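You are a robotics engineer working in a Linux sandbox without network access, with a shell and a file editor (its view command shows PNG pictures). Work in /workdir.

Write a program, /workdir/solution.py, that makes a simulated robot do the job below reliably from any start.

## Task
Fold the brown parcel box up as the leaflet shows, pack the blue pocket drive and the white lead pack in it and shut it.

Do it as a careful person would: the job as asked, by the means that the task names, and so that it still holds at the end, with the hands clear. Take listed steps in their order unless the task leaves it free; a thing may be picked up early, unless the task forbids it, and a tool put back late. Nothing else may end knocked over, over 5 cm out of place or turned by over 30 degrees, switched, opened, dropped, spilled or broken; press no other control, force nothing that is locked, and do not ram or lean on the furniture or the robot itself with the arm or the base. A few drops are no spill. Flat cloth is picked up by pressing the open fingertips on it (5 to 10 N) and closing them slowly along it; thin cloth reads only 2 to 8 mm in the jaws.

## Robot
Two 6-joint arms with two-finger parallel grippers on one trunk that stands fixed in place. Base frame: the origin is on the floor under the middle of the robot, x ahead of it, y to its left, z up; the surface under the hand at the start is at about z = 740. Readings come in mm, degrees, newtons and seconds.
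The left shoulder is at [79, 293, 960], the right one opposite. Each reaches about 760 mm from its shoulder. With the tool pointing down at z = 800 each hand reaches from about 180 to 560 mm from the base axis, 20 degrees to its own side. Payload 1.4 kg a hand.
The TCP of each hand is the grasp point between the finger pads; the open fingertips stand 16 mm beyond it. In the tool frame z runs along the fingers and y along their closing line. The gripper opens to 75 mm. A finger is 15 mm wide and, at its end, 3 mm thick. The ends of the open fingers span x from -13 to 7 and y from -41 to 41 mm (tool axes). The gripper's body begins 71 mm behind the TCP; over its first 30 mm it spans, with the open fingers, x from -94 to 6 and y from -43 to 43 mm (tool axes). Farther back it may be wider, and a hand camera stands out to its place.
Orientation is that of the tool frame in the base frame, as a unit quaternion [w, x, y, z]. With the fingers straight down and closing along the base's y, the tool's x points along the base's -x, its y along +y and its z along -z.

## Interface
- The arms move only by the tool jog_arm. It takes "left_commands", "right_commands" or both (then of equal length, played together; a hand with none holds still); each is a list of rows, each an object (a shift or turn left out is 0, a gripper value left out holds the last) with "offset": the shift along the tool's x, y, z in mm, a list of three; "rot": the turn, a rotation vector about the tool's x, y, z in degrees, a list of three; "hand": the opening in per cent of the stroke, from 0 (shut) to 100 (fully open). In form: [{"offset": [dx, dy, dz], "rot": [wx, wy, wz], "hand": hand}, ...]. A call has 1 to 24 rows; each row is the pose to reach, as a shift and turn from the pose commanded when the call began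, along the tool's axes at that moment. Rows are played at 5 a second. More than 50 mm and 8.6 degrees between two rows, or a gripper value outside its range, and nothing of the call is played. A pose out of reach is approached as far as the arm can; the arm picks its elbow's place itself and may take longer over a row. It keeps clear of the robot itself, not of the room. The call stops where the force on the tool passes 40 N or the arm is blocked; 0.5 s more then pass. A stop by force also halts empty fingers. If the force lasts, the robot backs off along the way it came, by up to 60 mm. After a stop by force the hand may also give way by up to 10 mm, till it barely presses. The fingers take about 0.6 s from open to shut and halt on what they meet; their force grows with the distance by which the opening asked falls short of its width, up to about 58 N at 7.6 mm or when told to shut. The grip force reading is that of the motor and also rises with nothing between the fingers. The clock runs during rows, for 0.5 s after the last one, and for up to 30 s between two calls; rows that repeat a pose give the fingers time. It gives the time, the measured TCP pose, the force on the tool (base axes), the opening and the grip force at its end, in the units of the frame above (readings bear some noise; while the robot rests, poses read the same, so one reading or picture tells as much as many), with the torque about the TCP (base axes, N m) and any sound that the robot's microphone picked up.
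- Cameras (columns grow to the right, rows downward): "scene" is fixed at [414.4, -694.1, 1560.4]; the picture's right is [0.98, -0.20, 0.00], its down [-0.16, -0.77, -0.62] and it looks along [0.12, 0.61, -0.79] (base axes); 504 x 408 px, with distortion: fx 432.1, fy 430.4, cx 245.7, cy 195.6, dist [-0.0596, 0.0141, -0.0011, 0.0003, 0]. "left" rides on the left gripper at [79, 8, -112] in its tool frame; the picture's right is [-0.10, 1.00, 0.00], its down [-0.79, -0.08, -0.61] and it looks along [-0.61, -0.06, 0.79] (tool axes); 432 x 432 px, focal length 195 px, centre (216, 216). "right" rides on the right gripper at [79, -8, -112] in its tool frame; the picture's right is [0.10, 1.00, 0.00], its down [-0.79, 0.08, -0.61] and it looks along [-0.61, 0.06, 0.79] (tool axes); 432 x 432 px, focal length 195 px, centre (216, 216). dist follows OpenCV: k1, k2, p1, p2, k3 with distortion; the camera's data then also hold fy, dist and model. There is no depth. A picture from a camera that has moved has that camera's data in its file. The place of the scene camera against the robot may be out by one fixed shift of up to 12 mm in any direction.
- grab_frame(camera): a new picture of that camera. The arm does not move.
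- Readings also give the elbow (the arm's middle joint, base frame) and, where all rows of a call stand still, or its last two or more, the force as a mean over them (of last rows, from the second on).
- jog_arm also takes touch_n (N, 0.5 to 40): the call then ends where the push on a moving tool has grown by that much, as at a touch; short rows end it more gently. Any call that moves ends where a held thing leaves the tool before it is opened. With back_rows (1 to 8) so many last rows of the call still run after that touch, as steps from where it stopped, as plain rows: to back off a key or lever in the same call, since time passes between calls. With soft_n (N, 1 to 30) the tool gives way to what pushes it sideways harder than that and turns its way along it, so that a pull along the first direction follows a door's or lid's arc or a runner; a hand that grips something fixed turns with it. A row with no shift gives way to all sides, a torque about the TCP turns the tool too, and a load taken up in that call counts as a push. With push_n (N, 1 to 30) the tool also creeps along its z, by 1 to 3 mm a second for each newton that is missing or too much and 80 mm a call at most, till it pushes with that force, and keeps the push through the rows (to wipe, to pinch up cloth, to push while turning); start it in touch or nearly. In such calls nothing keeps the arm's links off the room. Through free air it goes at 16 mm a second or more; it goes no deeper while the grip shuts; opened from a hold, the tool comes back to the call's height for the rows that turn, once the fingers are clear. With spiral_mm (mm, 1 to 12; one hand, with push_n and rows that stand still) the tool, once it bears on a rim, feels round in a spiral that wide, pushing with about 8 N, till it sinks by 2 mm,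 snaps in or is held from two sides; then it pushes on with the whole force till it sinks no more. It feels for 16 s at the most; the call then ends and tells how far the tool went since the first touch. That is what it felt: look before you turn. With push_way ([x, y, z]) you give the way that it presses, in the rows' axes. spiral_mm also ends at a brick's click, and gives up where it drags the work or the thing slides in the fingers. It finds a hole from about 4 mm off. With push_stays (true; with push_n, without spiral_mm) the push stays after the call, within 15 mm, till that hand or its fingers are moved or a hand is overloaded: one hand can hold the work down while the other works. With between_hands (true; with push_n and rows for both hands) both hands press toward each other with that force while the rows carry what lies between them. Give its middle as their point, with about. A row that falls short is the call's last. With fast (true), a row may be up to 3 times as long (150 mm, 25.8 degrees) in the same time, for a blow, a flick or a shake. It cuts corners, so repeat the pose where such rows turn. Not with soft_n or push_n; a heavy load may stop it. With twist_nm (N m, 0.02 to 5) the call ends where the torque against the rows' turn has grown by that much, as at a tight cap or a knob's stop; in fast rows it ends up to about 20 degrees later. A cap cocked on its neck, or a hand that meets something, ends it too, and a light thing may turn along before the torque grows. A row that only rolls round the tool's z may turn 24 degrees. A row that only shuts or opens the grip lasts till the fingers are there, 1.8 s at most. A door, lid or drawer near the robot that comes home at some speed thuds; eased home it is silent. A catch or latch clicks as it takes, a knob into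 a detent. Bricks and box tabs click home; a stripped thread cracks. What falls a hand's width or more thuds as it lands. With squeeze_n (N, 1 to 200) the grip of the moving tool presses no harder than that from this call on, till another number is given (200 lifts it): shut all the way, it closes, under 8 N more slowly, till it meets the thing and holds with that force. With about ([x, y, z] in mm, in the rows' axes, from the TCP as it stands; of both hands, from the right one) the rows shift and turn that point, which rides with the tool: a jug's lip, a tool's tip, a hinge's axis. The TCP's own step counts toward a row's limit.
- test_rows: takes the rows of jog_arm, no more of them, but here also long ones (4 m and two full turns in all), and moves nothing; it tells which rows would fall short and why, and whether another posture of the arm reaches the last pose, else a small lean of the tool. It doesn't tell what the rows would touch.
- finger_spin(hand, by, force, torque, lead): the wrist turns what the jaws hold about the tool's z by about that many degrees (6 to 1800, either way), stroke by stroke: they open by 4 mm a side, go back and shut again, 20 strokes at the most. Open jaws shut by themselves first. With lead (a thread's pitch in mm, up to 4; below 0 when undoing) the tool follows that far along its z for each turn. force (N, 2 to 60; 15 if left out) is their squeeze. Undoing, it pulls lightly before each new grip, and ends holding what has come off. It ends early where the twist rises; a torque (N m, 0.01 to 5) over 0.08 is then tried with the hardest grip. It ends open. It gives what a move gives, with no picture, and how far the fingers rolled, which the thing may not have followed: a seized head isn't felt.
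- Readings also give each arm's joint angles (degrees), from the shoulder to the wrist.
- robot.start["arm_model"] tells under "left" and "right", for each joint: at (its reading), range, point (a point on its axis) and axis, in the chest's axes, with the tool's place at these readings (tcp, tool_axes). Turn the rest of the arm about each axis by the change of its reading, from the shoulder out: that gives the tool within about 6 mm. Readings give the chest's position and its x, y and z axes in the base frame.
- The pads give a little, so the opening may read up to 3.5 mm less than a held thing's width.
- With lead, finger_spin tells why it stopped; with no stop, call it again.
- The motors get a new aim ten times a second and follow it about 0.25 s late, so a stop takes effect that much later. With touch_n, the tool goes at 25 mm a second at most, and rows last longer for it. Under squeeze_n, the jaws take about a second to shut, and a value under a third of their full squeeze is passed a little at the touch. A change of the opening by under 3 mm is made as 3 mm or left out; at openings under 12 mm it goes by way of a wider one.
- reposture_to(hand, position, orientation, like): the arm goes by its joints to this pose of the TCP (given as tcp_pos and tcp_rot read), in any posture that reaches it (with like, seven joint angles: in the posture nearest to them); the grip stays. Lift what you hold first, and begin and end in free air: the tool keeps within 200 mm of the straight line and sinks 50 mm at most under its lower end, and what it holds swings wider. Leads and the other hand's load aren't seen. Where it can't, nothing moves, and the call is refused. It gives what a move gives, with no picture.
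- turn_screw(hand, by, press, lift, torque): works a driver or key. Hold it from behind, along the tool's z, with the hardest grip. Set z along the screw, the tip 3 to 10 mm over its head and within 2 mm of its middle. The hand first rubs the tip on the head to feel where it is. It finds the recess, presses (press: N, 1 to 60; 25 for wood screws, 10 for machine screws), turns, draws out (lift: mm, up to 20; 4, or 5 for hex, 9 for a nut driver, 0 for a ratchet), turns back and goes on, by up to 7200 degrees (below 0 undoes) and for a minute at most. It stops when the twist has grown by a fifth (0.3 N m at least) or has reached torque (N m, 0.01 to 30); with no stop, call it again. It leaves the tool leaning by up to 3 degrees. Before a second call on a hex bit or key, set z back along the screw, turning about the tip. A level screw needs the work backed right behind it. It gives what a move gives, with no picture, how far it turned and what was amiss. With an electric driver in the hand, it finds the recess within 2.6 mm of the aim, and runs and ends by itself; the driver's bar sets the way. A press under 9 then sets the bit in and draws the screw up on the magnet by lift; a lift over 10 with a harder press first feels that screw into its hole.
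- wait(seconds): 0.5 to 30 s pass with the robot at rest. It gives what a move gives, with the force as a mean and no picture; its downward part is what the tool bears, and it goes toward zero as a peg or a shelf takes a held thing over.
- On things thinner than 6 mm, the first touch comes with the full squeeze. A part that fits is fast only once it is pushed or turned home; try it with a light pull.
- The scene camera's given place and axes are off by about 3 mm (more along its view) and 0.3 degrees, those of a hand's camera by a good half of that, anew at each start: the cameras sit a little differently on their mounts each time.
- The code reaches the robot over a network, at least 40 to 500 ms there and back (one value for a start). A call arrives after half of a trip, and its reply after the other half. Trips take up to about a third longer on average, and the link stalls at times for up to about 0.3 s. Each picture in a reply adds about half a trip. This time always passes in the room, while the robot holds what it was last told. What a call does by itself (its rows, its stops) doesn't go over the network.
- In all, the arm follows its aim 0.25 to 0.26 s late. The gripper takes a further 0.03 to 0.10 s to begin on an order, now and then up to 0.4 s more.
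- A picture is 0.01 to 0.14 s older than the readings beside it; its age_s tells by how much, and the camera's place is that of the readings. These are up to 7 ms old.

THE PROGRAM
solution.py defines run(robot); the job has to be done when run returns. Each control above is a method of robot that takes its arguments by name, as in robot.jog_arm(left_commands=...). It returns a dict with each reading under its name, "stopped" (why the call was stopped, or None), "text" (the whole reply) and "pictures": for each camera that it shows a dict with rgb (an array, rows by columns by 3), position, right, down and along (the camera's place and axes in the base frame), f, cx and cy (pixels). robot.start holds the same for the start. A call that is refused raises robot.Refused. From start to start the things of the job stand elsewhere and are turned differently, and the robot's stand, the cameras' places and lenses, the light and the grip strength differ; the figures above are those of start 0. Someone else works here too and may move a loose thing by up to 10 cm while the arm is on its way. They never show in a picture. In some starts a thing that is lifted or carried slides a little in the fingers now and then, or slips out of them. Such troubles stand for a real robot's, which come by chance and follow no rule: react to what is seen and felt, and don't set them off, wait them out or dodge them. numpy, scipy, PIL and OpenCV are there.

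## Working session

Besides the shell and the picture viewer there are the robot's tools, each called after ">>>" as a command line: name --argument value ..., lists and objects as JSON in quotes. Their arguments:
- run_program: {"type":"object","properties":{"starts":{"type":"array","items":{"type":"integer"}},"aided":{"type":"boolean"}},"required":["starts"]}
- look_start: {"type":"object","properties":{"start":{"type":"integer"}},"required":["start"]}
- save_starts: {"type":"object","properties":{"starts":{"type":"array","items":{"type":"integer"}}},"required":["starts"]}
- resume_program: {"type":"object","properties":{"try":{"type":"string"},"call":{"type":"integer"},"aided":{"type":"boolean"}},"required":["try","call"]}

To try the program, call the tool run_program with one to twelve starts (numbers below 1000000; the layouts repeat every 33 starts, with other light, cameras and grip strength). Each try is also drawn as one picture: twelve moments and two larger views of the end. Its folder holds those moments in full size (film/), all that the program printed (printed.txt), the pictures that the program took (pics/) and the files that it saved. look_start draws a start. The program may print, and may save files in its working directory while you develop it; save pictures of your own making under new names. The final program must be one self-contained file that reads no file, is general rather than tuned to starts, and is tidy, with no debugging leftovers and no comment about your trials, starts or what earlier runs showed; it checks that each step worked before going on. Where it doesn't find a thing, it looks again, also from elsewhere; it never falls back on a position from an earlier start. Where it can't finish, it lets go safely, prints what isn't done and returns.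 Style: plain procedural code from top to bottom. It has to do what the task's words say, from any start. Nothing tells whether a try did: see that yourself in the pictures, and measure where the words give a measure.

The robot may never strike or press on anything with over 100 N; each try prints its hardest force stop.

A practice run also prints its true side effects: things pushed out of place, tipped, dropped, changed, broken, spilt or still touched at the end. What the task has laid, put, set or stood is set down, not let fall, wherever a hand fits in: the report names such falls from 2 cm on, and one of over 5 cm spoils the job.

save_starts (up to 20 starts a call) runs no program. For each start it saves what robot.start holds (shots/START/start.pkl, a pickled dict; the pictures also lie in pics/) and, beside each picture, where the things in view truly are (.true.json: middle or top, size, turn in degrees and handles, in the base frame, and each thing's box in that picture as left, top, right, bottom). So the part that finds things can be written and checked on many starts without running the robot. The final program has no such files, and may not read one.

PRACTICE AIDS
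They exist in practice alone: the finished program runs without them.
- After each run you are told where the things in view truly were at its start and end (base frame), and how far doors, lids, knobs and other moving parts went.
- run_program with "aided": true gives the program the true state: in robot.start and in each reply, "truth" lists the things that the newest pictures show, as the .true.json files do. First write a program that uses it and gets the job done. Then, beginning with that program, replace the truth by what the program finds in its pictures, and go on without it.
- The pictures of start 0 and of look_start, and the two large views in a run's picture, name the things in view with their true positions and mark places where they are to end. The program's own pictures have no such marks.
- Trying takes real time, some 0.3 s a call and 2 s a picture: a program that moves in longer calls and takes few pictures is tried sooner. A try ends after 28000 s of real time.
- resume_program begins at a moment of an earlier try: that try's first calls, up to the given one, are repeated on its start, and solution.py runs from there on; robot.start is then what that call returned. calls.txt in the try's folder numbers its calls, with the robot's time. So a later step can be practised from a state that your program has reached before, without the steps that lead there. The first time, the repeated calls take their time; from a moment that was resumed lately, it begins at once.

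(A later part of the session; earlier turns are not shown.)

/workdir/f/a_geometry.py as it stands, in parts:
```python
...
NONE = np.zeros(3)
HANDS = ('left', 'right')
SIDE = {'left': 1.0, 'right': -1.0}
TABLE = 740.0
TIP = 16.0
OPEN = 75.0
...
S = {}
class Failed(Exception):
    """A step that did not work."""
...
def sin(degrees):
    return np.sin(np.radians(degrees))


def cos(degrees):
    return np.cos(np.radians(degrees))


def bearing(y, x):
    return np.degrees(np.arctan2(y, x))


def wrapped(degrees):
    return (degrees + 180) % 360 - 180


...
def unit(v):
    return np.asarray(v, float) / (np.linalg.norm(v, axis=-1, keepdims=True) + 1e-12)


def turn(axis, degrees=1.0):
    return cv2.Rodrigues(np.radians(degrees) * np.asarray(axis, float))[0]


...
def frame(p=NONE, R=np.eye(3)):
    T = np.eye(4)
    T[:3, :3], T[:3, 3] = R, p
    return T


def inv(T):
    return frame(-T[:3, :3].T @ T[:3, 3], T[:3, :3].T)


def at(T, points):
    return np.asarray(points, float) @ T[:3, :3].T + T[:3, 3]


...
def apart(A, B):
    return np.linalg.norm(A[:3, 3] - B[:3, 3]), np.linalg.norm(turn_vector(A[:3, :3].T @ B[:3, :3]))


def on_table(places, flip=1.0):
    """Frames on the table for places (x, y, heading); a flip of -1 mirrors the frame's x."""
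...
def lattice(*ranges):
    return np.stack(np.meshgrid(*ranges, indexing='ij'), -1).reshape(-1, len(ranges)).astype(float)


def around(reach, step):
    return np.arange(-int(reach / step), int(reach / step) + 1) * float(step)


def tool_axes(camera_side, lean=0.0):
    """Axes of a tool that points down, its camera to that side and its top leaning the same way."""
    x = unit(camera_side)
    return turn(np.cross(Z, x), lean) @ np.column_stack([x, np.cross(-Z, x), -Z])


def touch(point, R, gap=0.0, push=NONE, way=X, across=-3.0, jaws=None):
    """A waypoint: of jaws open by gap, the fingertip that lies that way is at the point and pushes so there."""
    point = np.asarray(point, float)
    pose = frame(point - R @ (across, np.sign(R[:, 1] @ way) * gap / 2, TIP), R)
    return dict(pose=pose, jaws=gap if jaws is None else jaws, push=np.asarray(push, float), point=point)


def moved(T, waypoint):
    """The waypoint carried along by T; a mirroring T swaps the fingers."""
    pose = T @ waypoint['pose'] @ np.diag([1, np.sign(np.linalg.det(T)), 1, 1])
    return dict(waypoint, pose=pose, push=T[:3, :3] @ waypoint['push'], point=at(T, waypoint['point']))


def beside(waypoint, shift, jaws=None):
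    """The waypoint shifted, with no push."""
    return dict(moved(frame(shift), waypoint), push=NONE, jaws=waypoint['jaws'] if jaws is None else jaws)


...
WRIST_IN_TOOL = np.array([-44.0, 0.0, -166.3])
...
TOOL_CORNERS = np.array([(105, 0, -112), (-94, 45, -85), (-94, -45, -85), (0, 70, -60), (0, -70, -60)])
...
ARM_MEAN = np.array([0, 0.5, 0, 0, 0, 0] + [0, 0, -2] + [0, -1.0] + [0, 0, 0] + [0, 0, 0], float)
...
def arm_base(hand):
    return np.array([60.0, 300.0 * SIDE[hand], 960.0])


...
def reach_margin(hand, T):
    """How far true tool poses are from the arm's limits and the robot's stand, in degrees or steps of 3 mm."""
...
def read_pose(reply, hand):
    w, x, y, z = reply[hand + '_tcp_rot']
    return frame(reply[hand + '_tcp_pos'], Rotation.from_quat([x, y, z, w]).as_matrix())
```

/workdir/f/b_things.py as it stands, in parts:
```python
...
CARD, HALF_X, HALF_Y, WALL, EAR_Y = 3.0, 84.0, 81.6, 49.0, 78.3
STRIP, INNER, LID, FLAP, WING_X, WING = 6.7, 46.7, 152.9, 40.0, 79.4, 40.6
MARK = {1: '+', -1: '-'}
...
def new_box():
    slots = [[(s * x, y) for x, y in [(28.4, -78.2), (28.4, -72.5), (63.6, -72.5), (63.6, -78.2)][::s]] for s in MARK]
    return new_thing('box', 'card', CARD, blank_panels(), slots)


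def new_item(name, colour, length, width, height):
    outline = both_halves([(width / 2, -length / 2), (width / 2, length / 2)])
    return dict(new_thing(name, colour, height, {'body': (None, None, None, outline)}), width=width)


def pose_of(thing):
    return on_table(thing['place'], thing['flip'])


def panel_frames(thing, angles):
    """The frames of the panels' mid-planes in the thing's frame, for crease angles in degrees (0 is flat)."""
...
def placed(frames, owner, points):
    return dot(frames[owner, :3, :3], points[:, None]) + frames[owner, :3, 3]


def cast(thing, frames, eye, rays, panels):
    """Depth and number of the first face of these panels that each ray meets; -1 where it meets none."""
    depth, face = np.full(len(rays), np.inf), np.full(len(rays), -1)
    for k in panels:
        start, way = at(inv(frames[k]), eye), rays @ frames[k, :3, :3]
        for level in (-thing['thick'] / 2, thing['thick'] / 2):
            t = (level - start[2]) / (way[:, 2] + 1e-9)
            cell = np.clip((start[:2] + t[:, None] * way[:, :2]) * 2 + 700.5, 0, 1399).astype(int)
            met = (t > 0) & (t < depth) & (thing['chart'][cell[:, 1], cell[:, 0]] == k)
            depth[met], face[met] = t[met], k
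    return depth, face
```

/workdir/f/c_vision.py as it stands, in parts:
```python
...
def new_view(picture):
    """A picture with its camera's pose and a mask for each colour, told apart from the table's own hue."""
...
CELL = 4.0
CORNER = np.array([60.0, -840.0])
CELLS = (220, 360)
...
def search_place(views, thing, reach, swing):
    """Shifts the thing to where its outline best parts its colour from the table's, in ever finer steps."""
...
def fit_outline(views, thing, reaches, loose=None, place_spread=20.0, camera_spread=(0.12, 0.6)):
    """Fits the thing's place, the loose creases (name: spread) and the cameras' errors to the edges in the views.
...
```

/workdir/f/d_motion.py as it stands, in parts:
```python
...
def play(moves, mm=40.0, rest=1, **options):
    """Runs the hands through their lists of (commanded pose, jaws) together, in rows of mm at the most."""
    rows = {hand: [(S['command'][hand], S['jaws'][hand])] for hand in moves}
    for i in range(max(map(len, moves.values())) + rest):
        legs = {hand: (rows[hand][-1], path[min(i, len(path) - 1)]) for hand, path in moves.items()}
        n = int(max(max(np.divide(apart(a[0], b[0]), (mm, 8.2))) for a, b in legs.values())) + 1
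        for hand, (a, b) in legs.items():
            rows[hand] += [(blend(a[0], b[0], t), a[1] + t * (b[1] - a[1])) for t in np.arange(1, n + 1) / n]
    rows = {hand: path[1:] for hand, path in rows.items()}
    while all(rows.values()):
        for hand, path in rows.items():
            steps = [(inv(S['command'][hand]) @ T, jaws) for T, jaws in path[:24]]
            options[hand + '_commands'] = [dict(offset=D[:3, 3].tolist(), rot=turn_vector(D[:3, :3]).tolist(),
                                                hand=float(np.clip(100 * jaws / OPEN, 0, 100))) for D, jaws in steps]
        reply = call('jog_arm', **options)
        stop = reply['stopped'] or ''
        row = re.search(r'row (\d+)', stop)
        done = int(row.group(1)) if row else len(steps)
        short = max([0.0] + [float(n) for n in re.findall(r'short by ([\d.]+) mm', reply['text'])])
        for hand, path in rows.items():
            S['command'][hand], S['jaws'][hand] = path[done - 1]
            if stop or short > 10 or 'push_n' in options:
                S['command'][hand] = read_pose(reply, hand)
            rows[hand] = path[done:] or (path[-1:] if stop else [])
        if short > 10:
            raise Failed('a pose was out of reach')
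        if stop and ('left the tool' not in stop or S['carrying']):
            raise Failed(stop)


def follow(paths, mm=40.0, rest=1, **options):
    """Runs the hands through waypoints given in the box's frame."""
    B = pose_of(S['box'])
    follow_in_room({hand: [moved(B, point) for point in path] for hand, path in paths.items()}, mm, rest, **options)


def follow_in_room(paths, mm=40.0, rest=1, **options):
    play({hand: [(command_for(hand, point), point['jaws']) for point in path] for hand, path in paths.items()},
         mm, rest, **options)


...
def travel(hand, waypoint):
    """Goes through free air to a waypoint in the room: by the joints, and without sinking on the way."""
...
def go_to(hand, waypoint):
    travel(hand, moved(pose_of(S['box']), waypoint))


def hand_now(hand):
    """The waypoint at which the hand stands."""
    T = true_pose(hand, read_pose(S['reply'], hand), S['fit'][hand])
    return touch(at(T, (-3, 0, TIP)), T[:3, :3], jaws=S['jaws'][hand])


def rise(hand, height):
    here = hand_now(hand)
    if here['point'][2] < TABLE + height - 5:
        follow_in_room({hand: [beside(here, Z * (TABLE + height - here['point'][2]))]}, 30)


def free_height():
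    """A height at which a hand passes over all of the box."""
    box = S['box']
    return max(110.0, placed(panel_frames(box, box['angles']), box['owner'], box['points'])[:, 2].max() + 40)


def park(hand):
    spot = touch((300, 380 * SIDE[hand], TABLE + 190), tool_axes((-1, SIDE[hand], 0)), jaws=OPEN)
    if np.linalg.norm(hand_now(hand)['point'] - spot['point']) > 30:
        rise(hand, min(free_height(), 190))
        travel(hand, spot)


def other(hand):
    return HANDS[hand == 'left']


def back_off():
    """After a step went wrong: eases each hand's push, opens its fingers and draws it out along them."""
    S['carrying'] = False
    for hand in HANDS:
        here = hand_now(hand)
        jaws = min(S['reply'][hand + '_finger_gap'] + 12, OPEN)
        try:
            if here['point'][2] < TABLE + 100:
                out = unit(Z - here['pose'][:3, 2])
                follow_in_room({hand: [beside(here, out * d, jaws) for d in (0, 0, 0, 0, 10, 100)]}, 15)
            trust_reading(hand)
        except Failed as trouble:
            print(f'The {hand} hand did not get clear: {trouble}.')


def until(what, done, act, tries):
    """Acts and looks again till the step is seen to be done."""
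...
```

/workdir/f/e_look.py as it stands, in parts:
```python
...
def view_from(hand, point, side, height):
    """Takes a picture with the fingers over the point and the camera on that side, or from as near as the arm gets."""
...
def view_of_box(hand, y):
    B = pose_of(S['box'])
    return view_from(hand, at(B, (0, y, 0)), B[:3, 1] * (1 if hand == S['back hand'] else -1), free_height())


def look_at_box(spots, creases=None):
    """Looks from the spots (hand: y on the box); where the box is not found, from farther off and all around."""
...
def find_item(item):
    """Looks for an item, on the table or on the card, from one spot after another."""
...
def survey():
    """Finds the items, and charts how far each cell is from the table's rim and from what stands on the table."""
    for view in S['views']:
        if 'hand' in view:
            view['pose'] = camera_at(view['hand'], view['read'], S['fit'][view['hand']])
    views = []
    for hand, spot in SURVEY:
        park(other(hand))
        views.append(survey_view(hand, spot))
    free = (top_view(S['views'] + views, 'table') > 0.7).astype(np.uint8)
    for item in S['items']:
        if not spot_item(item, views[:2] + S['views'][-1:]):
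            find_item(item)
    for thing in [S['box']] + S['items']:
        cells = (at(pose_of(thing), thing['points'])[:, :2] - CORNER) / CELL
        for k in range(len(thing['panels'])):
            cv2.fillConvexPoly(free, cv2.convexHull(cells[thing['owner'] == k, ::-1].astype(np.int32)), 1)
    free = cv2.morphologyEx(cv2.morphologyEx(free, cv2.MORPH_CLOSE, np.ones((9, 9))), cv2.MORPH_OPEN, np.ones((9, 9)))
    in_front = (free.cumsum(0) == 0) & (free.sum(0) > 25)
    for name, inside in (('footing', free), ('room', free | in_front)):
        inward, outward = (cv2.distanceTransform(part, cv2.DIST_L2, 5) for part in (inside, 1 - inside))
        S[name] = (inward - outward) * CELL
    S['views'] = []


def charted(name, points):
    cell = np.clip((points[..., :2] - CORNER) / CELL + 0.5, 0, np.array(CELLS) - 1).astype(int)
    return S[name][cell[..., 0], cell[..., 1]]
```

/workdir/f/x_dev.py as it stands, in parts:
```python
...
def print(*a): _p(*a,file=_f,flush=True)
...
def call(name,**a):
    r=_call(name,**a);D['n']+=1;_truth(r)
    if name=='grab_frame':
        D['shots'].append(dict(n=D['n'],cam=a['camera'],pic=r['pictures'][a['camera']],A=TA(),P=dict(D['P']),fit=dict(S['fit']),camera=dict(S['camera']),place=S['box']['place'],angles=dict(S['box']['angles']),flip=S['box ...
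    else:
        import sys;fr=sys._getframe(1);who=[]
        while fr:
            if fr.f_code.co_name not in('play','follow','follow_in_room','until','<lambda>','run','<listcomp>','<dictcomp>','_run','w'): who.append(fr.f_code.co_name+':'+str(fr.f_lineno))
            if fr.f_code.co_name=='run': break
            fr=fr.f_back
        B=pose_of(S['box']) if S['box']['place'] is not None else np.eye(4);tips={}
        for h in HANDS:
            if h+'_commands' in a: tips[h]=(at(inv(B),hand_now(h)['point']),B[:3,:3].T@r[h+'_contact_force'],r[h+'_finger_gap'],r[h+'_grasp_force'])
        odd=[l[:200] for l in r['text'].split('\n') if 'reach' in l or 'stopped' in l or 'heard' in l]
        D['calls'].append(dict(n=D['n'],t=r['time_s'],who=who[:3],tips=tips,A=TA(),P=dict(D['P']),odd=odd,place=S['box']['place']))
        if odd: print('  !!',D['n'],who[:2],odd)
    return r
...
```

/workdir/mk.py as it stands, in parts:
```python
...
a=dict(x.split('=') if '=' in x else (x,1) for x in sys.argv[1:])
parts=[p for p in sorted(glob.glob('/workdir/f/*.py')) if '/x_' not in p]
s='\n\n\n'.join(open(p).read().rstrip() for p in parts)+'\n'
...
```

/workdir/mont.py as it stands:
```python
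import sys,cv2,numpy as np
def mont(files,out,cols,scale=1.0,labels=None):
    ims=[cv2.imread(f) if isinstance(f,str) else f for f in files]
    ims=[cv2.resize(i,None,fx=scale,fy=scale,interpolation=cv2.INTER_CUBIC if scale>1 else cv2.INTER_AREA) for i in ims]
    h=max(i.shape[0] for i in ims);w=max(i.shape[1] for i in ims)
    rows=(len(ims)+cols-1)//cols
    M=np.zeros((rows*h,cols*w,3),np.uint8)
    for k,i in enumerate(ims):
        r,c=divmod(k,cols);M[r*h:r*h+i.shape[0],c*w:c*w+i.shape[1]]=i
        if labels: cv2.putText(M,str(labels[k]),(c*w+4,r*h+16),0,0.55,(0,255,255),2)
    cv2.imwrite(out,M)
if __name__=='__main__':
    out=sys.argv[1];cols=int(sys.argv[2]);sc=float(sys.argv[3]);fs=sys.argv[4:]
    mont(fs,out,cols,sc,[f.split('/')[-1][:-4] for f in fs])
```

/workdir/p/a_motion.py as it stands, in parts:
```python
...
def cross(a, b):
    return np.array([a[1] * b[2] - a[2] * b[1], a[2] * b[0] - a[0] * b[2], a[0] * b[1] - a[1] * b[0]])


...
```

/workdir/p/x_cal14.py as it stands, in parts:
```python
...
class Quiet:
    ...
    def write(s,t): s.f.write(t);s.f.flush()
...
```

>>> run_program --starts '[14,0,2,26]' --aided true

```text
start 14: the program ran to its end; ended at 118 s after 49 calls; force stops 0; side effects: none; picture: runs/052_start14/film.png
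truly, at the start (base frame, mm): brown parcel box middle [457.0, -95.0, 741.0], turned -170.0 degrees; blue pocket drive middle [451.0, 251.0, 748.0], turned 68.0 degrees; brown parcel box inside top [458.0, -97.0, 743.0], turned -170.0 degrees; white lead pack middle [299.0, 215.0, 750.0], turned -19.0 degrees; brown parcel box right side middle [350.0, -114.0, 741.0], turned to 0.0 degrees (shut 90.0, open 0.0); brown parcel box right front ear middle [332.0, -8.0, 741.0], turned to -0.0 degrees (shut 90.0, open 0.0); brown parcel box front wall middle [439.0, 9.0, 741.0], turned to -0.0 degrees (shut 90.0, open 0.0); brown parcel box right back ear middle [368.0, -218.0, 741.0], turned to 0.0 degrees (shut 90.0, open 0.0); brown parcel box wall top middle [435.0, 37.0, 741.0], turned to -0.0 degrees (shut 90.0, open 0.0); brown parcel box inner wall middle [430.0, 64.0, 741.0], turned to 0.0 degrees (shut 90.0, open 0.0); brown parcel box back wall middle [475.0, -200.0, 741.0], turned to -0.0 degrees (shut 90.0, open 0.0); brown parcel box left side middle [565.0, -77.0, 741.0], turned to 0.0 degrees (shut 90.0, open 0.0); brown parcel box left front ear middle [546.0, 29.0, 741.0], turned to -0.0 degrees (shut 90.0, open 0.0); brown parcel box right lid wing middle [396.0, -320.0, 741.0], turned to 0.0 degrees (shut 90.0, open 0.0); brown parcel box left back ear middle [582.0, -181.0, 741.0], turned to 0.0 degrees (shut 90.0, open 0.0); brown parcel box lid middle [493.0, -300.0, 741.0], turned to 0.0 degrees (shut 90.0, open 0.0)
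truly, at the end (base frame, mm): brown parcel box middle [457.0, -95.0, 741.0], turned -170.0 degrees; blue pocket drive middle [451.0, 251.0, 748.0], turned 68.0 degrees; brown parcel box inside top [458.0, -97.0, 743.0], turned -170.0 degrees; white lead pack middle [299.0, 215.0, 750.0], turned -19.0 degrees; brown parcel box lid flap middle [509.0, -395.0, 741.0], turned to 0.0 degrees (shut 90.0, open 0.0); brown parcel box right lid wing middle [396.0, -320.0, 741.0], turned to 0.0 degrees (shut 90.0, open 0.0); brown parcel box lid middle [493.0, -300.0, 741.0], turned to 0.0 degrees (shut 90.0, open 0.0); brown parcel box right back ear middle [368.0, -218.0, 741.0], turned to 0.0 degrees (shut 90.0, open 0.0); brown parcel box left lid wing middle [590.0, -286.0, 741.0], turned to 0.0 degrees (shut 90.0, open 0.0); brown parcel box back wall middle [475.0, -200.0, 741.0], turned to -0.0 degrees (shut 90.0, open 0.0); brown parcel box left back ear middle [582.0, -181.0, 741.0], turned to 0.0 degrees (shut 90.0, open 0.0); brown parcel box right side middle [350.0, -114.0, 741.0], turned to 0.0 degrees (shut 90.0, open 0.0); brown parcel box inner wall middle [430.0, 64.0, 741.0], turned to 0.0 degrees (shut 90.0, open 0.0); brown parcel box left side middle [565.0, -77.0, 741.0], turned to 0.0 degrees (shut 90.0, open 0.0); brown parcel box wall top middle [435.0, 37.0, 741.0], turned to -0.0 degrees (shut 90.0, open 0.0); ring binder middle [728.0, 360.0, 899.0], turned -90.0 degrees
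truly, parts that move: brown parcel box right side turns from 90 (shut) to 0 (open) degrees: 0 at the start, 0 to 0 on the way, 0 at the end; brown parcel box right front ear turns from 90 (shut) to 0 (open) degrees: -0 at the start, -0 to -0 on the way, -0 at the end; brown parcel box front wall turns from 90 (shut) to 0 (open) degrees: -0 at the start, -0 to -0 on the way, -0 at the end; brown parcel box right back ear turns from 90 (shut) to 0 (open) degrees: 0 at the start, 0 to 0 on the way, 0 at the end; brown parcel box wall top turns from 90 (shut) to 0 (open) degrees: -0 at the start, -0 to -0 on the way, -0 at the end; brown parcel box inner wall turns from 90 (shut) to 0 (open) degrees: 0 at the start, 0 to 0 on the way, 0 at the end; brown parcel box back wall turns from 90 (shut) to 0 (open) degrees: -0 at the start, -0 to -0 on the way, -0 at the end; brown parcel box left side turns from 90 (shut) to 0 (open) degrees: 0 at the start, 0 to 0 on the way, 0 at the end

start 0: the program ran to its end; ended at 106 s after 49 calls; force stops 0; side effects: none; picture: runs/052_start0/film.png
truly, at the start (base frame, mm): brown parcel box middle [527.0, -114.0, 741.0], turned 167.0 degrees; blue pocket drive middle [673.0, 95.0, 748.0], turned -155.0 degrees; brown parcel box inside top [527.0, -115.0, 743.0], turned 167.0 degrees; white lead pack middle [490.0, 202.0, 750.0], turned -130.0 degrees; brown parcel box lid flap middle [460.0, -410.0, 741.0], turned to 0.0 degrees (shut 90.0, open 0.0); brown parcel box right front ear middle [445.0, 15.0, 741.0], turned to -0.0 degrees (shut 90.0, open 0.0); brown parcel box right lid wing middle [385.0, -297.0, 741.0], turned to 0.0 degrees (shut 90.0, open 0.0); brown parcel box inner wall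 middle [562.0, 44.0, 741.0], turned to 0.0 degrees (shut 90.0, open 0.0); brown parcel box lid middle [482.0, -316.0, 741.0], turned to 0.0 degrees (shut 90.0, open 0.0); brown parcel box wall top middle [556.0, 17.0, 741.0], turned to -0.0 degrees (shut 90.0, open 0.0); brown parcel box front wall middle [550.0, -10.0, 741.0], turned to -0.0 degrees (shut 90.0, open 0.0); brown parcel box right side middle [421.0, -90.0, 741.0], turned to 0.0 degrees (shut 90.0, open 0.0); brown parcel box left lid wing middle [577.0, -340.0, 741.0], turned to 0.0 degrees (shut 90.0, open 0.0); brown parcel box right back ear middle [398.0, -193.0, 741.0], turned to 0.0 degrees (shut 90.0, open 0.0); brown parcel box back wall middle [504.0, -217.0, 741.0], turned to -0.0 degrees (shut 90.0, open 0.0); brown parcel box left front ear middle [656.0, -33.0, 741.0], turned to -0.0 degrees (shut 90.0, open 0.0)
truly, at the end (base frame, mm): brown parcel box middle [527.0, -114.0, 741.0], turned 167.0 degrees; blue pocket drive middle [673.0, 95.0, 748.0], turned -155.0 degrees; brown parcel box inside top [527.0, -115.0, 743.0], turned 167.0 degrees; white lead pack middle [490.0, 202.0, 750.0], turned -130.0 degrees; brown parcel box lid flap middle [460.0, -410.0, 741.0], turned to 0.0 degrees (shut 90.0, open 0.0); brown parcel box lid middle [482.0, -316.0, 741.0], turned to 0.0 degrees (shut 90.0, open 0.0); brown parcel box right lid wing middle [385.0, -297.0, 741.0], turned to 0.0 degrees (shut 90.0, open 0.0); brown parcel box left lid wing middle [577.0, -340.0, 741.0], turned to 0.0 degrees (shut 90.0, open 0.0); brown parcel box back wall middle [504.0, -217.0, 741.0], turned to -0.0 degrees (shut 90.0, open 0.0); brown parcel box right back ear middle [398.0, -193.0, 741.0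], turned to 0.0 degrees (shut 90.0, open 0.0); brown parcel box left back ear middle [610.0, -240.0, 741.0], turned to 0.0 degrees (shut 90.0, open 0.0); brown parcel box right side middle [421.0, -90.0, 741.0], turned to 0.0 degrees (shut 90.0, open 0.0); brown parcel box left side middle [633.0, -137.0, 741.0], turned to 0.0 degrees (shut 90.0, open 0.0); brown parcel box right front ear middle [445.0, 15.0, 741.0], turned to -0.0 degrees (shut 90.0, open 0.0)
truly, parts that move: brown parcel box lid flap turns from 90 (shut) to 0 (open) degrees: 0 at the start, 0 to 0 on the way, 0 at the end; brown parcel box right front ear turns from 90 (shut) to 0 (open) degrees: -0 at the start, -0 to -0 on the way, -0 at the end; brown parcel box right lid wing turns from 90 (shut) to 0 (open) degrees: 0 at the start, 0 to 0 on the way, 0 at the end; brown parcel box inner wall turns from 90 (shut) to 0 (open) degrees: 0 at the start, 0 to 0 on the way, 0 at the end; brown parcel box lid turns from 90 (shut) to 0 (open) degrees: 0 at the start, 0 to 0 on the way, 0 at the end; brown parcel box wall top turns from 90 (shut) to 0 (open) degrees: -0 at the start, -0 to -0 on the way, -0 at the end; brown parcel box front wall turns from 90 (shut) to 0 (open) degrees: -0 at the start, -0 to -0 on the way, -0 at the end; brown parcel box right side turns from 90 (shut) to 0 (open) degrees: 0 at the start, 0 to 0 on the way, 0 at the end

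start 2: the program ran to its end; ended at 117 s after 49 calls; force stops 0; side effects: none; picture: runs/052_start2/film.png
truly, at the start (base frame, mm): brown parcel box middle [328.0, -24.0, 741.0], turned -169.0 degrees; blue pocket drive middle [448.0, 198.0, 748.0], turned -48.0 degrees; brown parcel box inside top [329.0, -25.0, 743.0], turned -169.0 degrees; white lead pack middle [317.0, 272.0, 750.0], turned 179.0 degrees; brown parcel box right side middle [222.0, -45.0, 741.0], turned to 0.0 degrees (shut 90.0, open 0.0); brown parcel box right back ear middle [242.0, -148.0, 741.0], turned to 0.0 degrees (shut 90.0, open 0.0); brown parcel box right front ear middle [201.0, 61.0, 741.0], turned to -0.0 degrees (shut 90.0, open 0.0); brown parcel box back wall middle [349.0, -128.0, 741.0], turned to -0.0 degrees (shut 90.0, open 0.0); brown parcel box front wall middle [308.0, 81.0, 741.0], turned to -0.0 degrees (shut 90.0, open 0.0); brown parcel box wall top middle [302.0, 108.0, 741.0], turned to -0.0 degrees (shut 90.0, open 0.0); brown parcel box inner wall middle [297.0, 135.0, 741.0], turned to 0.0 degrees (shut 90.0, open 0.0); brown parcel box left side middle [435.0, -2.0, 741.0], turned to 0.0 degrees (shut 90.0, open 0.0); brown parcel box left back ear middle [455.0, -106.0, 741.0], turned to 0.0 degrees (shut 90.0, open 0.0); brown parcel box left front ear middle [414.0, 103.0, 741.0], turned to -0.0 degrees (shut 90.0, open 0.0); brown parcel box right lid wing middle [273.0, -249.0, 741.0], turned to 0.0 degrees (shut 90.0, open 0.0); brown parcel box lid middle [369.0, -227.0, 741.0], turned to 0.0 degrees (shut 90.0, open 0.0)
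truly, at the end (base frame, mm): brown parcel box middle [328.0, -24.0, 741.0], turned -169.0 degrees; blue pocket drive middle [448.0, 198.0, 748.0], turned -48.0 degrees; brown parcel box inside top [329.0, -25.0, 743.0], turned -169.0 degrees; white lead pack middle [317.0, 272.0, 750.0], turned 179.0 degrees; brown parcel box lid flap middle [387.0, -321.0, 741.0], turned to 0.0 degrees (shut 90.0, open 0.0); brown parcel box lid middle [369.0, -227.0, 741.0], turned to 0.0 degrees (shut 90.0, open 0.0); brown parcel box left lid wing middle [466.0, -211.0, 741.0], turned to 0.0 degrees (shut 90.0, open 0.0); brown parcel box right lid wing middle [273.0, -249.0, 741.0], turned to 0.0 degrees (shut 90.0, open 0.0); brown parcel box inner wall middle [297.0, 135.0, 741.0], turned to 0.0 degrees (shut 90.0, open 0.0); leaflet middle [661.0, -233.0, 873.0], turned -101.0 degrees; brown parcel box wall top middle [302.0, 108.0, 741.0], turned to -0.0 degrees (shut 90.0, open 0.0); brown parcel box back wall middle [349.0, -128.0, 741.0], turned to -0.0 degrees (shut 90.0, open 0.0); brown parcel box front wall middle [308.0, 81.0, 741.0], turned to -0.0 degrees (shut 90.0, open 0.0); brown parcel box left front ear middle [414.0, 103.0, 741.0], turned to -0.0 degrees (shut 90.0, open 0.0); brown parcel box left back ear middle [455.0, -106.0, 741.0], turned to 0.0 degrees (shut 90.0, open 0.0); brown parcel box right back ear middle [242.0, -148.0, 741.0], turned to 0.0 degrees (shut 90.0, open 0.0)
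truly, parts that move: brown parcel box right side turns from 90 (shut) to 0 (open) degrees: 0 at the start, 0 to 0 on the way, 0 at the end; brown parcel box right back ear turns from 90 (shut) to 0 (open) degrees: 0 at the start, 0 to 0 on the way, 0 at the end; brown parcel box right front ear turns from 90 (shut) to 0 (open) degrees: -0 at the start, -0 to -0 on the way, -0 at the end; brown parcel box back wall turns from 90 (shut) to 0 (open) degrees: -0 at the start, -0 to -0 on the way, -0 at the end; brown parcel box front wall turns from 90 (shut) to 0 (open) degrees: -0 at the start, -0 to -0 on the way, -0 at the end; brown parcel box wall top turns from 90 (shut) to 0 (open) degrees: -0 at the start, -0 to -0 on the way, -0 at the end; brown parcel box inner wall turns from 90 (shut) to 0 (open) degrees: 0 at the start, 0 to 0 on the way, 0 at the end; brown parcel box left side turns from 90 (shut) to 0 (open) degrees: 0 at the start, 0 to 0 on the way, 0 at the end

start 26: the program ran to its end; ended at 115 s after 50 calls; force stops 0; side effects: none; picture: runs/052_start26/film.png
truly, at the start (base frame, mm): brown parcel box middle [415.0, -285.0, 741.0], turned 168.0 degrees; blue pocket drive middle [585.0, -8.0, 748.0], turned 94.0 degrees; brown parcel box inside top [414.0, -287.0, 743.0], turned 168.0 degrees; white lead pack middle [449.0, -2.0, 750.0], turned 145.0 degrees; brown parcel box right side middle [309.0, -262.0, 741.0], turned to 0.0 degrees (shut 90.0, open 0.0); brown parcel box right back ear middle [286.0, -365.0, 741.0], turned to 0.0 degrees (shut 90.0, open 0.0); brown parcel box back wall middle [392.0, -389.0, 741.0], turned to -0.0 degrees (shut 90.0, open 0.0); brown parcel box right front ear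 middle [332.0, -157.0, 741.0], turned to -0.0 degrees (shut 90.0, open 0.0); brown parcel box front wall middle [437.0, -181.0, 741.0], turned to -0.0 degrees (shut 90.0, open 0.0); brown parcel box right lid wing middle [274.0, -469.0, 741.0], turned to 0.0 degrees (shut 90.0, open 0.0); brown parcel box wall top middle [443.0, -154.0, 741.0], turned to -0.0 degrees (shut 90.0, open 0.0); brown parcel box lid middle [370.0, -487.0, 741.0], turned to 0.0 degrees (shut 90.0, open 0.0); brown parcel box left side middle [521.0, -308.0, 741.0], turned to 0.0 degrees (shut 90.0, open 0.0); brown parcel box inner wall middle [449.0, -127.0, 741.0], turned to 0.0 degrees (shut 90.0, open 0.0); brown parcel box left back ear middle [498.0, -411.0, 741.0], turned to 0.0 degrees (shut 90.0, open 0.0); brown parcel box left front ear middle [544.0, -203.0, 741.0], turned to -0.0 degrees (shut 90.0, open 0.0)
truly, at the end (base frame, mm): brown parcel box middle [415.0, -285.0, 741.0], turned 168.0 degrees; blue pocket drive middle [585.0, -8.0, 748.0], turned 94.0 degrees; brown parcel box inside top [414.0, -287.0, 743.0], turned 168.0 degrees; white lead pack middle [449.0, -2.0, 750.0], turned 145.0 degrees; brown parcel box back wall middle [392.0, -389.0, 741.0], turned to -0.0 degrees (shut 90.0, open 0.0); brown parcel box lid middle [370.0, -487.0, 741.0], turned to 0.0 degrees (shut 90.0, open 0.0); brown parcel box left back ear middle [498.0, -411.0, 741.0], turned to 0.0 degrees (shut 90.0, open 0.0); brown parcel box left lid wing middle [466.0, -512.0, 741.0], turned to 0.0 degrees (shut 90.0, open 0.0); brown parcel box right back ear middle [286.0, -365.0, 741.0], turned to 0.0 degrees (shut 90.0, open 0.0); brown parcel box right lid wing middle [274.0, -469.0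, 741.0], turned to 0.0 degrees (shut 90.0, open 0.0); brown parcel box left side middle [521.0, -308.0, 741.0], turned to 0.0 degrees (shut 90.0, open 0.0); brown parcel box right side middle [309.0, -262.0, 741.0], turned to 0.0 degrees (shut 90.0, open 0.0); brown parcel box lid flap middle [350.0, -582.0, 741.0], turned to 0.0 degrees (shut 90.0, open 0.0); brown parcel box front wall middle [437.0, -181.0, 741.0], turned to -0.0 degrees (shut 90.0, open 0.0); brown parcel box left front ear middle [544.0, -203.0, 741.0], turned to -0.0 degrees (shut 90.0, open 0.0); brown parcel box wall top middle [443.0, -154.0, 741.0], turned to -0.0 degrees (shut 90.0, open 0.0)
truly, parts that move: brown parcel box right side turns from 90 (shut) to 0 (open) degrees: 0 at the start, 0 to 0 on the way, 0 at the end; brown parcel box right back ear turns from 90 (shut) to 0 (open) degrees: 0 at the start, 0 to 0 on the way, 0 at the end; brown parcel box back wall turns from 90 (shut) to 0 (open) degrees: -0 at the start, -0 to -0 on the way, -0 at the end; brown parcel box right front ear turns from 90 (shut) to 0 (open) degrees: -0 at the start, -0 to -0 on the way, -0 at the end; brown parcel box front wall turns from 90 (shut) to 0 (open) degrees: -0 at the start, -0 to -0 on the way, -0 at the end; brown parcel box right lid wing turns from 90 (shut) to 0 (open) degrees: 0 at the start, 0 to 0 on the way, 0 at the end; brown parcel box wall top turns from 90 (shut) to 0 (open) degrees: -0 at the start, -0 to -0 on the way, -0 at the end; brown parcel box lid turns from 90 (shut) to 0 (open) degrees: 0 at the start, 0 to 0 on the way, 0 at the end
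```

```bash
cd /workdir; tail -n 20 runs/052*/out.txt; cat > t4.py <<'E'
import glob,pickle,sys
from mont import mont
for f in sorted(glob.glob('f/*.py')):
    if '/x_' not in f: exec(open(f).read())
np.set_printoptions(suppress=True,linewidth=200,precision=1)
ims=[];lab=[]
for d in sorted(glob.glob(f'runs/{sys.argv[1]}*')):
    try: R=pickle.load(open(d+'/state1.pkl','rb'))
    except Exception: continue
    s=R['S'];P=pickle.load(open(d+'/shots.pkl','rb'))[-1]['P']
    im=np.zeros(CELLS+(3,),np.uint8);im[s['room']>0]=(90,90,90);im[s['footing']>0]=(130,130,60)
    for t in [s['box']]+s['items']:
        c=((at(pose_of(t),t['points'])[:,:2]-CORNER)/CELL).astype(int);im[c[:,0],c[:,1]]=255
    for x in (400,600): im[int((x-60)/4),::4]=(0,0,255)
    ims.append(np.ascontiguousarray(im[::-1,::-1]));lab.append(d.split('start')[1])
    print(d,[ (it['place']-P[n][:3]-R['off']-(0,0,90)+(0,0,90))%(1e9,1e9,180) if 0 else np.r_[it['place'][:2]-P[n][:2]-R['off'][:2],wrapped(2*(it['place'][2]-P[n][2]-90))/2] for it,n in zip(s['items'],('white lead pack','blue pocket drive'))])
    if len(sys.argv)>2: print(s['fit'])
mont(ims,'v/a.png',4,1.2,lab)
E
python3 t4.py 052 1
```

```text
==> runs/052_start0/out.txt <==
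== 0 look_around call 0 t 0.0 
calibrated t 93.7 off [-1.  -2.8  0.2] n rrrrrrrrllllllll mis [2. 3. 2. 3. 2. 6. 3. 2. 4. 3. 3. 2. 1. 2. 2. 5.]
END t 105.7  {'brown': array([ 527., -114.,  167.,    1.,    0.]), 'blue ': array([ 673.,   95., -155.,    8.,    0.]), 'white': array([ 490.,  202., -130.,   10.,    0.]), 'leafl': array([ 818., -200.,  -81.,  133.,    0.]), 'ring ': array([828., 310., -90., 159.,   0.])}
real 113

==> runs/052_start14/out.txt <==
== 0 look_around call 0 t 0.0 
calibrated t 103.4 off [-3.7 -4.1 -0.5] n rrrrrrrrllllllll mis [2. 3. 1. 2. 3. 3. 2. 2. 2. 4. 2. 3. 1. 2. 3. 2.]
END t 117.6  {'brown': array([ 457.,  -95., -170.,    1.,    0.]), 'blue ': array([451., 251.,  68.,   8.,   0.]), 'white': array([299., 215., -19.,  10.,   0.]), 'leafl': array([724., -62., -82., 133.,   0.]), 'ring ': array([728., 360., -90., 159.,   0.])}
real 122

==> runs/052_start2/out.txt <==
== 0 look_around call 0 t 0.0 
calibrated t 103.4 off [8.2 0.4 0.2] n rrrrrrrlllllll mis [2. 2. 1. 3. 3. 2. 1. 3. 1. 4. 2. 2. 3. 2.]
END t 116.6  {'brown': array([ 328.,  -24., -169.,    1.,    0.]), 'blue ': array([448., 198., -48.,   8.,   0.]), 'white': array([317., 272., 179.,  10.,   0.]), 'leafl': array([ 661., -233., -101.,  133.,    0.]), 'ring ': array([728., 410., -90., 159.,   0.])}
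real 114

==> runs/052_start26/out.txt <==
== 0 look_around call 0 t 0.0 
calibrated t 99.3 off [13.1  1.2 -0.4] n rrrrrrrrlllllll mis [8. 3. 2. 2. 3. 2. 3. 1. 2. 1. 2. 2. 1. 3. 2.]
END t 114.2  {'brown': array([ 415., -285.,  168.,    1.,    0.]), 'blue ': array([585.,  -8.,  94.,   8.,   0.]), 'white': array([449.,  -2., 145.,  10.,   0.]), 'leafl': array([ 717., -334.,  -85.,  133.,    0.])}
real 115
runs/052_start0 [array([3. , 4.8, 0. ]), array([ 0. , -0.2,  0. ])]
{'left': array([-0.3,  0.5, -0.7,  1.7, -0. ,  0.8,  3.6, -1.2, -4.6,  0.1, -1. , -0. ,  0. ,  0. , -0.1,  0.1, -2.1]), 'right': array([ 0.1,  0.8, -0.1, -0.9,  0.8, -1.9, -3.6, -0.8, -3.5,  0.1, -1.6, -0.2,  0.1,  0. ,  0.6, -0. , -1.6])}
runs/052_start14 [array([ 0.7,  1.1, -1. ]), array([0.7, 5.1, 2. ])]
{'left': array([ 1.4,  0.5, -0.7, -0.8,  5.5,  2.2, -9. ,  2.4, -3.4,  0.3, -1.1, -0.2, -0. ,  0. , -0.4,  1.1, -2.4]), 'right': array([-0.2,  0.3,  0.3,  2.9,  1.8,  4.5,  9. , -0.6, -3.5,  0. , -0.9, -0.2, -0.2, -0.1, -0.4, -0.3, -3.1])}
runs/052_start2 [array([-1.2, -0.4,  1. ]), array([-0.2,  1.6, -2. ])]
{'left': array([-0.2,  0.1, -0.5,  0.5, -0.9, -3.3,  7.5, -0.5, -2.5,  0.1, -0.8,  0.1,  0. , -0. , -0. , -0. , -1.4]), 'right': array([  0.4,  -0.3,  -0.1,  -5.1,   1.6,   2.4, -12.6,   2.1,  -2. ,   0.1,  -0.5,  -0.2,   0.2,   0.1,   1.2,   0.5,   0. ])}
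runs/052_start26 [array([-2.1,  0.8,  0. ]), array([-6.1,  6.8,  1. ])]
{'left': array([-0.4, -0.3,  0.3, -3.3, -1.2,  1. ,  1. , -1.1, -1.8, -0.2, -0.8, -0.3,  0.1,  0. ,  1.7, -0.6,  0. ]), 'right': array([ 0.1,  0.1, -0.4, -3.2, -0.7,  1.3, -0.8, -1.3, -1.6, -0.1, -0.7, -0.3,  0.2,  0.1,  0.5,  0.7, -0.7])}
```

View /workdir/v/a.png

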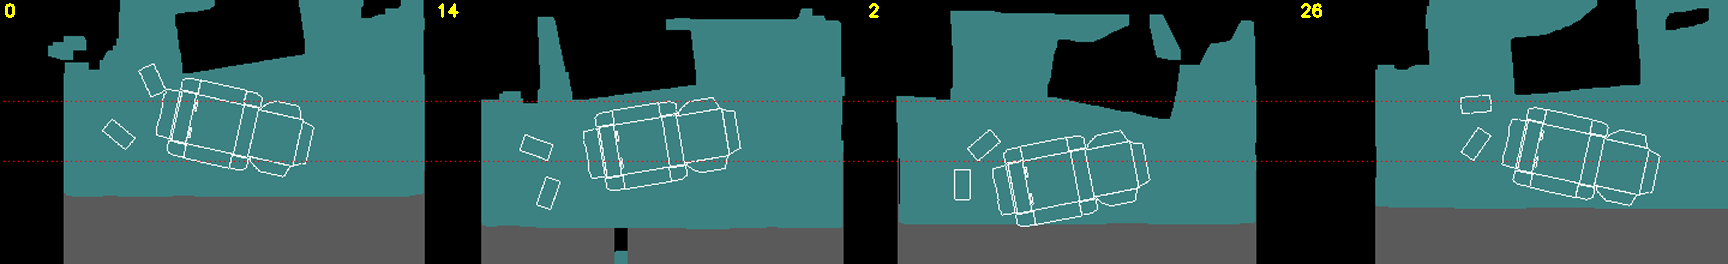

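```bash
cd /workdir; python3 - <<'E'
s=open('f/e_look.py').read()
s=s.replace("""    in_front = (free.cumsum""","""    patches = cv2.connectedComponents(free)[1]
    free = (patches == np.bincount(patches[free > 0]).argmax()).astype(np.uint8)
    in_front = (free.cumsum""")
open('f/e_look.py','w').write(s)
s=open('f/b_things.py').read()
s=s.replace("""def cast(thing""","""def points_of(thing):
    \"\"\"Points all over the thing as it is folded now, in its own frame.\"\"\"
    points = placed(panel_frames(thing, thing['angles']), thing['owner'], thing['points'])
    return np.vstack([points[::5]] + [points[thing['owner'] == k].mean(0) for k in range(len(thing['panels']))])


def cast(thing""")
s=s.replace("(None, None, None, outline)}), width=width)","(None, None, None, outline)}), half=np.array([width, length]) / 2)")
open('f/b_things.py','w').write(s)
s=open('f/d_motion.py').read()
s=s.replace("""    box = S['box']
    return max(110.0, placed(panel_frames(box, box['angles']), box['owner'], box['points'])[:, 2].max() + 40)
""","""    return max(110.0, points_of(S['box'])[:, 2].max() + 40)
""")
open('f/d_motion.py','w').write(s)
E
cat > f/f_place.py <<'E'
# ---------------------------------------------------------------- where the box has to lie

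def spread_over(frames, points):
    return points @ frames[:, :3, :3].transpose(0, 2, 1) + frames[:, None, :3, 3]


def gap_to(item, points):
    """How far points in the room are from the item, seen from above."""
    return (np.abs(at(inv(pose_of(item)), points)[..., :2]) - item['half']).max(-1)


def swept_points(job):
    """Points of the box and of the hands during a job (hand: waypoints), in the box's frame."""
    points = [points_of(S['box'])]
    for path in job.values():
        for waypoint in path[::3] + path[-1:]:
            tips = [(0, s * (waypoint['jaws'] / 2 + 5), TIP) for s in MARK]
            points.append(at(waypoint['pose'], np.vstack([TOOL_CORNERS, tips])))
    return np.vstack(points)


def job_margins(places, job, items):
    """For each place of the box, the least margin of a job: in reach, in room, and in table under what is pressed."""
    box = S['box']
    B = on_table(places, box['flip'])
    points = swept_points(job)
    spots = spread_over(B, points)
    pressed = [point['point'] for path in job.values() for point in path if point['push'][2] < -7]
    margins = [(charted('room', spots) + 0.3 * points[:, 2] - 6).min(1) / 3, (charted('footing', B[:, :3, 3]) - 25) / 3]
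    margins += [(gap_to(item, spots[:, points[:, 2] < 30]) - 8).min(1) / 3 for item in items if not item['floor']]
    if pressed:
        margins.append(charted('footing', spread_over(B, np.array(pressed))).min(1) / 3)
    for hand, path in job.items():
        poses = np.array([point['pose'] for point in path[::3] + path[-1:]]) @ np.diag([1, box['flip'], 1, 1])
        margins.append(reach_margin(hand, B[:, None] @ poses).min(1))
    if len(job) > 1:
        margins.append(15 - np.abs(wrapped(places[:, 2] - 90 - 90 * box['flip'])))
    return np.min(margins, 0)


def place_distance(places, place):
    return np.hypot(np.linalg.norm(places[:, :2] - place[:2], axis=1), 3 * wrapped(places[:, 2] - place[2]))


def square_places(swing):
    return lattice(range(300, 530, 8), range(-300, 110, 12), 90 + 90 * S['box']['flip'] + around(swing, 6))


def choose_home(jobs):
    """The place that best suits all the jobs for two hands; one that is clear of the items if there is such."""
    places = square_places(6)
    places = places[np.abs(places[:, 1]) < 140]
    cost = 0.012 * place_distance(places, np.array([390, -80, 90 + 90 * S['box']['flip']]))
    for items in (S['items'], []):
        margins = np.array([job_margins(places, job, items) for job in jobs])
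        best = (np.minimum(margins, 5).mean(0) + np.minimum(margins.min(0), 5) - cost).argmax()
        if margins[:, best].min() > 3:
            break
    S['home'] = places[best]


def drag(options, shift):
    """Presses with the best of the options (hand, waypoint in the room) and slides what lies under the fingers."""
    def worth(option):
        hand, start = option
        trailing = (at(start['pose'], WRIST_IN_TOOL) - start['point']) @ unit(shift)
        ends = [start, beside(start, shift), beside(start, 70 * Z)]
        return min(reach_margin(hand, np.array([end['pose'] for end in ends])).min(), 6, trailing + 25,
                   charted('footing', np.array([end['point'] for end in ends])).min() / 6)

    hand, start = max(options, key=worth)
    if worth((hand, start)) < 0:
        return None
    park(other(hand))
    rise(hand, free_height())
    travel(hand, beside(start, 70 * Z))
    follow_in_room({hand: [beside(start, z * Z) for z in (10, 2)]}, 20)
    path = [beside(start, 2 * Z)] * 2 + [beside(start, shift + 2 * Z)]
    follow_in_room({hand: path}, 12, push_n=5, push_way=(start['pose'][:3, :3].T @ -Z).tolist())
    rise(hand, 70)
    return hand


def drag_blank(place):
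    B, shift = pose_of(S['box']), np.array([*(place - S['box']['place'])[:2], 0])
    options = [(hand, touch(at(B, (x, y, CARD)), tool_axes(side * B[:3, 1], lean), jaws=OPEN))
               for lean in (0, 20) for x in (0, -35, 35) for y in (40, 0, 110, 190, -50)
               for hand in HANDS[::-1] for side in MARK]
    for share in (1.12, 0.7, 0.4):
        hand = drag(options, shift * share)
        if hand:
            S['box']['place'] = S['box']['place'] + 0.88 * share * shift
            return hand
    raise Failed('the blank cannot be reached')


def carry_box(place):
    """Pinches a raised side wall and slides the box by it as far toward the place as the arm reaches."""
    box, options = S['box'], []
    change = np.append((place - box['place'])[:2], wrapped(place[2] - box['place'][2]))
    for share, lean, y, s, out, h in lattice((1, 0.7, 0.4), (0, 20), (0, -25, 25), (1, -1), (1, -1), (1, 0)):
        angle = box['angles']['side' + MARK[s]]
        if angle > 40:
            pinch = touch((s * HALF_X, y, 27), tool_axes(out * Y, lean))
            over = beside(pinch, (30 * s * cos(angle), 0, 0), 38)
            poses = on_table(box['place'] + np.outer(np.linspace(0, share, 8), change), box['flip'])
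            path = [moved(B, beside(pinch, 2 * Z)) for B in poses]
            ends = [[moved(B, beside(over, z * Z)) for z in (60, 0)] for B in poses[[0, -1]]]
            margin = reach_margin(HANDS[int(h)], np.array([point['pose'] for point in path + ends[0] + ends[1]])).min()
            options.append((min(margin, 4) + 3 * share, margin, HANDS[int(h)], share, path, ends))
    _, margin, hand, share, path, ends = max(options, key=lambda option: option[0])
    if margin < 0:
        raise Failed('the box cannot be reached')
    park(other(hand))
    rise(hand, free_height())
    travel(hand, beside(ends[0][0], Z * (free_height() - 100)))
    follow_in_room({hand: ends[0]}, 25)
    follow_in_room({hand: [beside(path[0], -2 * Z)]}, 10, 2, squeeze_n=200)
    follow_in_room({hand: path + [beside(path[-1], -2 * Z)]}, 20)
    box['place'] = box['place'] + share * change
    follow_in_room({hand: [beside(path[-1], -2 * Z, 8), ends[1][1], ends[1][1], ends[1][0]]}, 25)
    return hand


def ready_for(jobs):
    """Moves the box, if need be, to where one of these jobs can be done, and gives that job's number."""
    box = S['box']
    for moves in range(6):
        here = [job_margins(box['place'][None], job, S['items'])[0] for job in jobs]
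        if max(here) >= 1.5:
            break
        walls = max(box['angles']['side+'], box['angles']['side-']) > 40
        places = square_places(30) if walls else lattice(range(290, 530, 8), range(-340, 110, 12), box['place'][2:])
        margins = np.max([job_margins(places, job, S['items']) for job in jobs], 0)
        cost = 0.012 * place_distance(places, S['home']) + 0.006 * place_distance(places, box['place'])
        best = (np.minimum(margins, 6) + 2 * np.minimum(margins, 2.5) - cost).argmax()
        if margins[best] < max(here) + 1 or moves == 5:
            break
        hand = carry_box(places[best]) if walls else drag_blank(places[best])
        look_at_box({hand: 90 * outward(hand)[1]})
    if max(here) < -3:
        raise Failed('there is no place where the hands reach the box')
    return int(np.minimum(here, 6).argmax())


def outward(hand):
    """The way from the box to that hand's side of it, in the box's frame."""
    return Y if hand == S['back hand'] else -Y
E
cat > f/g_fold.py <<'E'
# ---------------------------------------------------------------- folding

# Creases that one hand folds alone: a point on it, the bearing of its panel, the panel's length, where to look from.
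CREASES = {'side+': ((HALF_X, 0), 0, WALL, 70), 'side-': ((-HALF_X, 0), 180, WALL, 70),
           'wing+': ((WING_X, 220), 0, WING, 260), 'wing-': ((-WING_X, 220), 180, WING, 260),
           'flap': ((0, 283.5), 90, FLAP, 280)}


def crease_stroke(name, camera_side):
    """One fingertip pins the card inside the crease; the other takes the panel's edge and rolls it over that tip.

    Folded card springs back by half, so a stroke begins where the last one left the panel. Gives the way down,
    the roll and the way out."""
    point, heading, length, _ = CREASES[name]
    K, angle, press, most = frame((*point, 0), turn(Z, heading)), max(S['box']['angles'][name], 0), 15.0, 38.0
    inset = 10 if angle < 4 else np.clip(67 - length * cos(angle), 8, length + 7)
    span = inset + length * cos(angle)
    wide = min(span + 7, OPEN)

    def pin(roll, gap, force, lift=0.0, jaws=None):
        R = turn(Y, -roll) @ tool_axes(camera_side * Y)
        return moved(K, touch((-inset, 0, CARD + lift), R, gap, -force * Z, -X, jaws=jaws))

    def gap_at(roll):
        folds = np.arange(angle, 100 + roll)
        along, up = inset + length * cos(folds), length * sin(folds) - 1.5
        miss = np.abs(up * cos(roll) - along * sin(roll) - (length * sin(angle) + span * sin(3) - 1.5))
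        return (along * cos(roll) + up * sin(roll))[miss.argmin()] if len(folds) else span

    down = [pin(-3, wide, 0, lift) for lift in (55 + length * sin(angle), 15 + length * sin(angle), 17, 4, -1)]
    down += [pin(-3, wide, force) for force in (press / 2, press)]
    rolls = [-3.0] * 4 + list(np.linspace(-3, most, 9)[1:])
    gaps = [gap_at(roll) for roll in rolls]
    over = angle > 45
    least = 0.8 * inset if over else max(0.55 * inset, gaps[-1] - 25)
    if angle > 35:
        rolls, gaps = rolls + [most] * 3, gaps + list(np.linspace(gaps[-1], least, 4)[1:])
    roll = [pin(a, gap, press, jaws=max(gap - 12, least)) for a, gap in zip(rolls, gaps)]
    roll.append(roll[-1])
    last, gap = most, gaps[-1]
    if over:
        folds = np.linspace(130, 174, 8)
        along, up = inset + 32 * cos(folds) + 1.5 * sin(folds), 32 * sin(folds) - 1.5 * cos(folds) - 1.5
        rolls, gaps = np.minimum(most, bearing(up, along)), np.hypot(along, up)
        flat = [pin(a, gap, press) for a, gap in zip(rolls, gaps)]
        roll, gap = roll + flat + flat[-1:] * 2 + flat[::-1], gaps[0]
    out = [pin(last - 20 * t, gap + t * (OPEN - gap), press * (1.15 - 0.95 * t)) for t in np.arange(1, 7) / 6]
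    out += [pin(last - back, OPEN, 0, lift) for lift, back in ((4, 20), (25, 26), (55, 32), (90, 36))]
    return down, roll, out


def fold_alone(name, enough, tries):
    """Folds a side, a wing or the flap till it stays at that angle."""
    box, ways = S['box'], [(hand, side) for hand in (S['back hand'], S['front hand']) for side in (1, -1)]
    if name[:4] != 'side':
        ways = ways[:2]
    used = [ways[0][0], (box['angles'][name] - 5, box['angles'][name] + 5)]

    def done():
        hand, limits = used
        park(other(hand))
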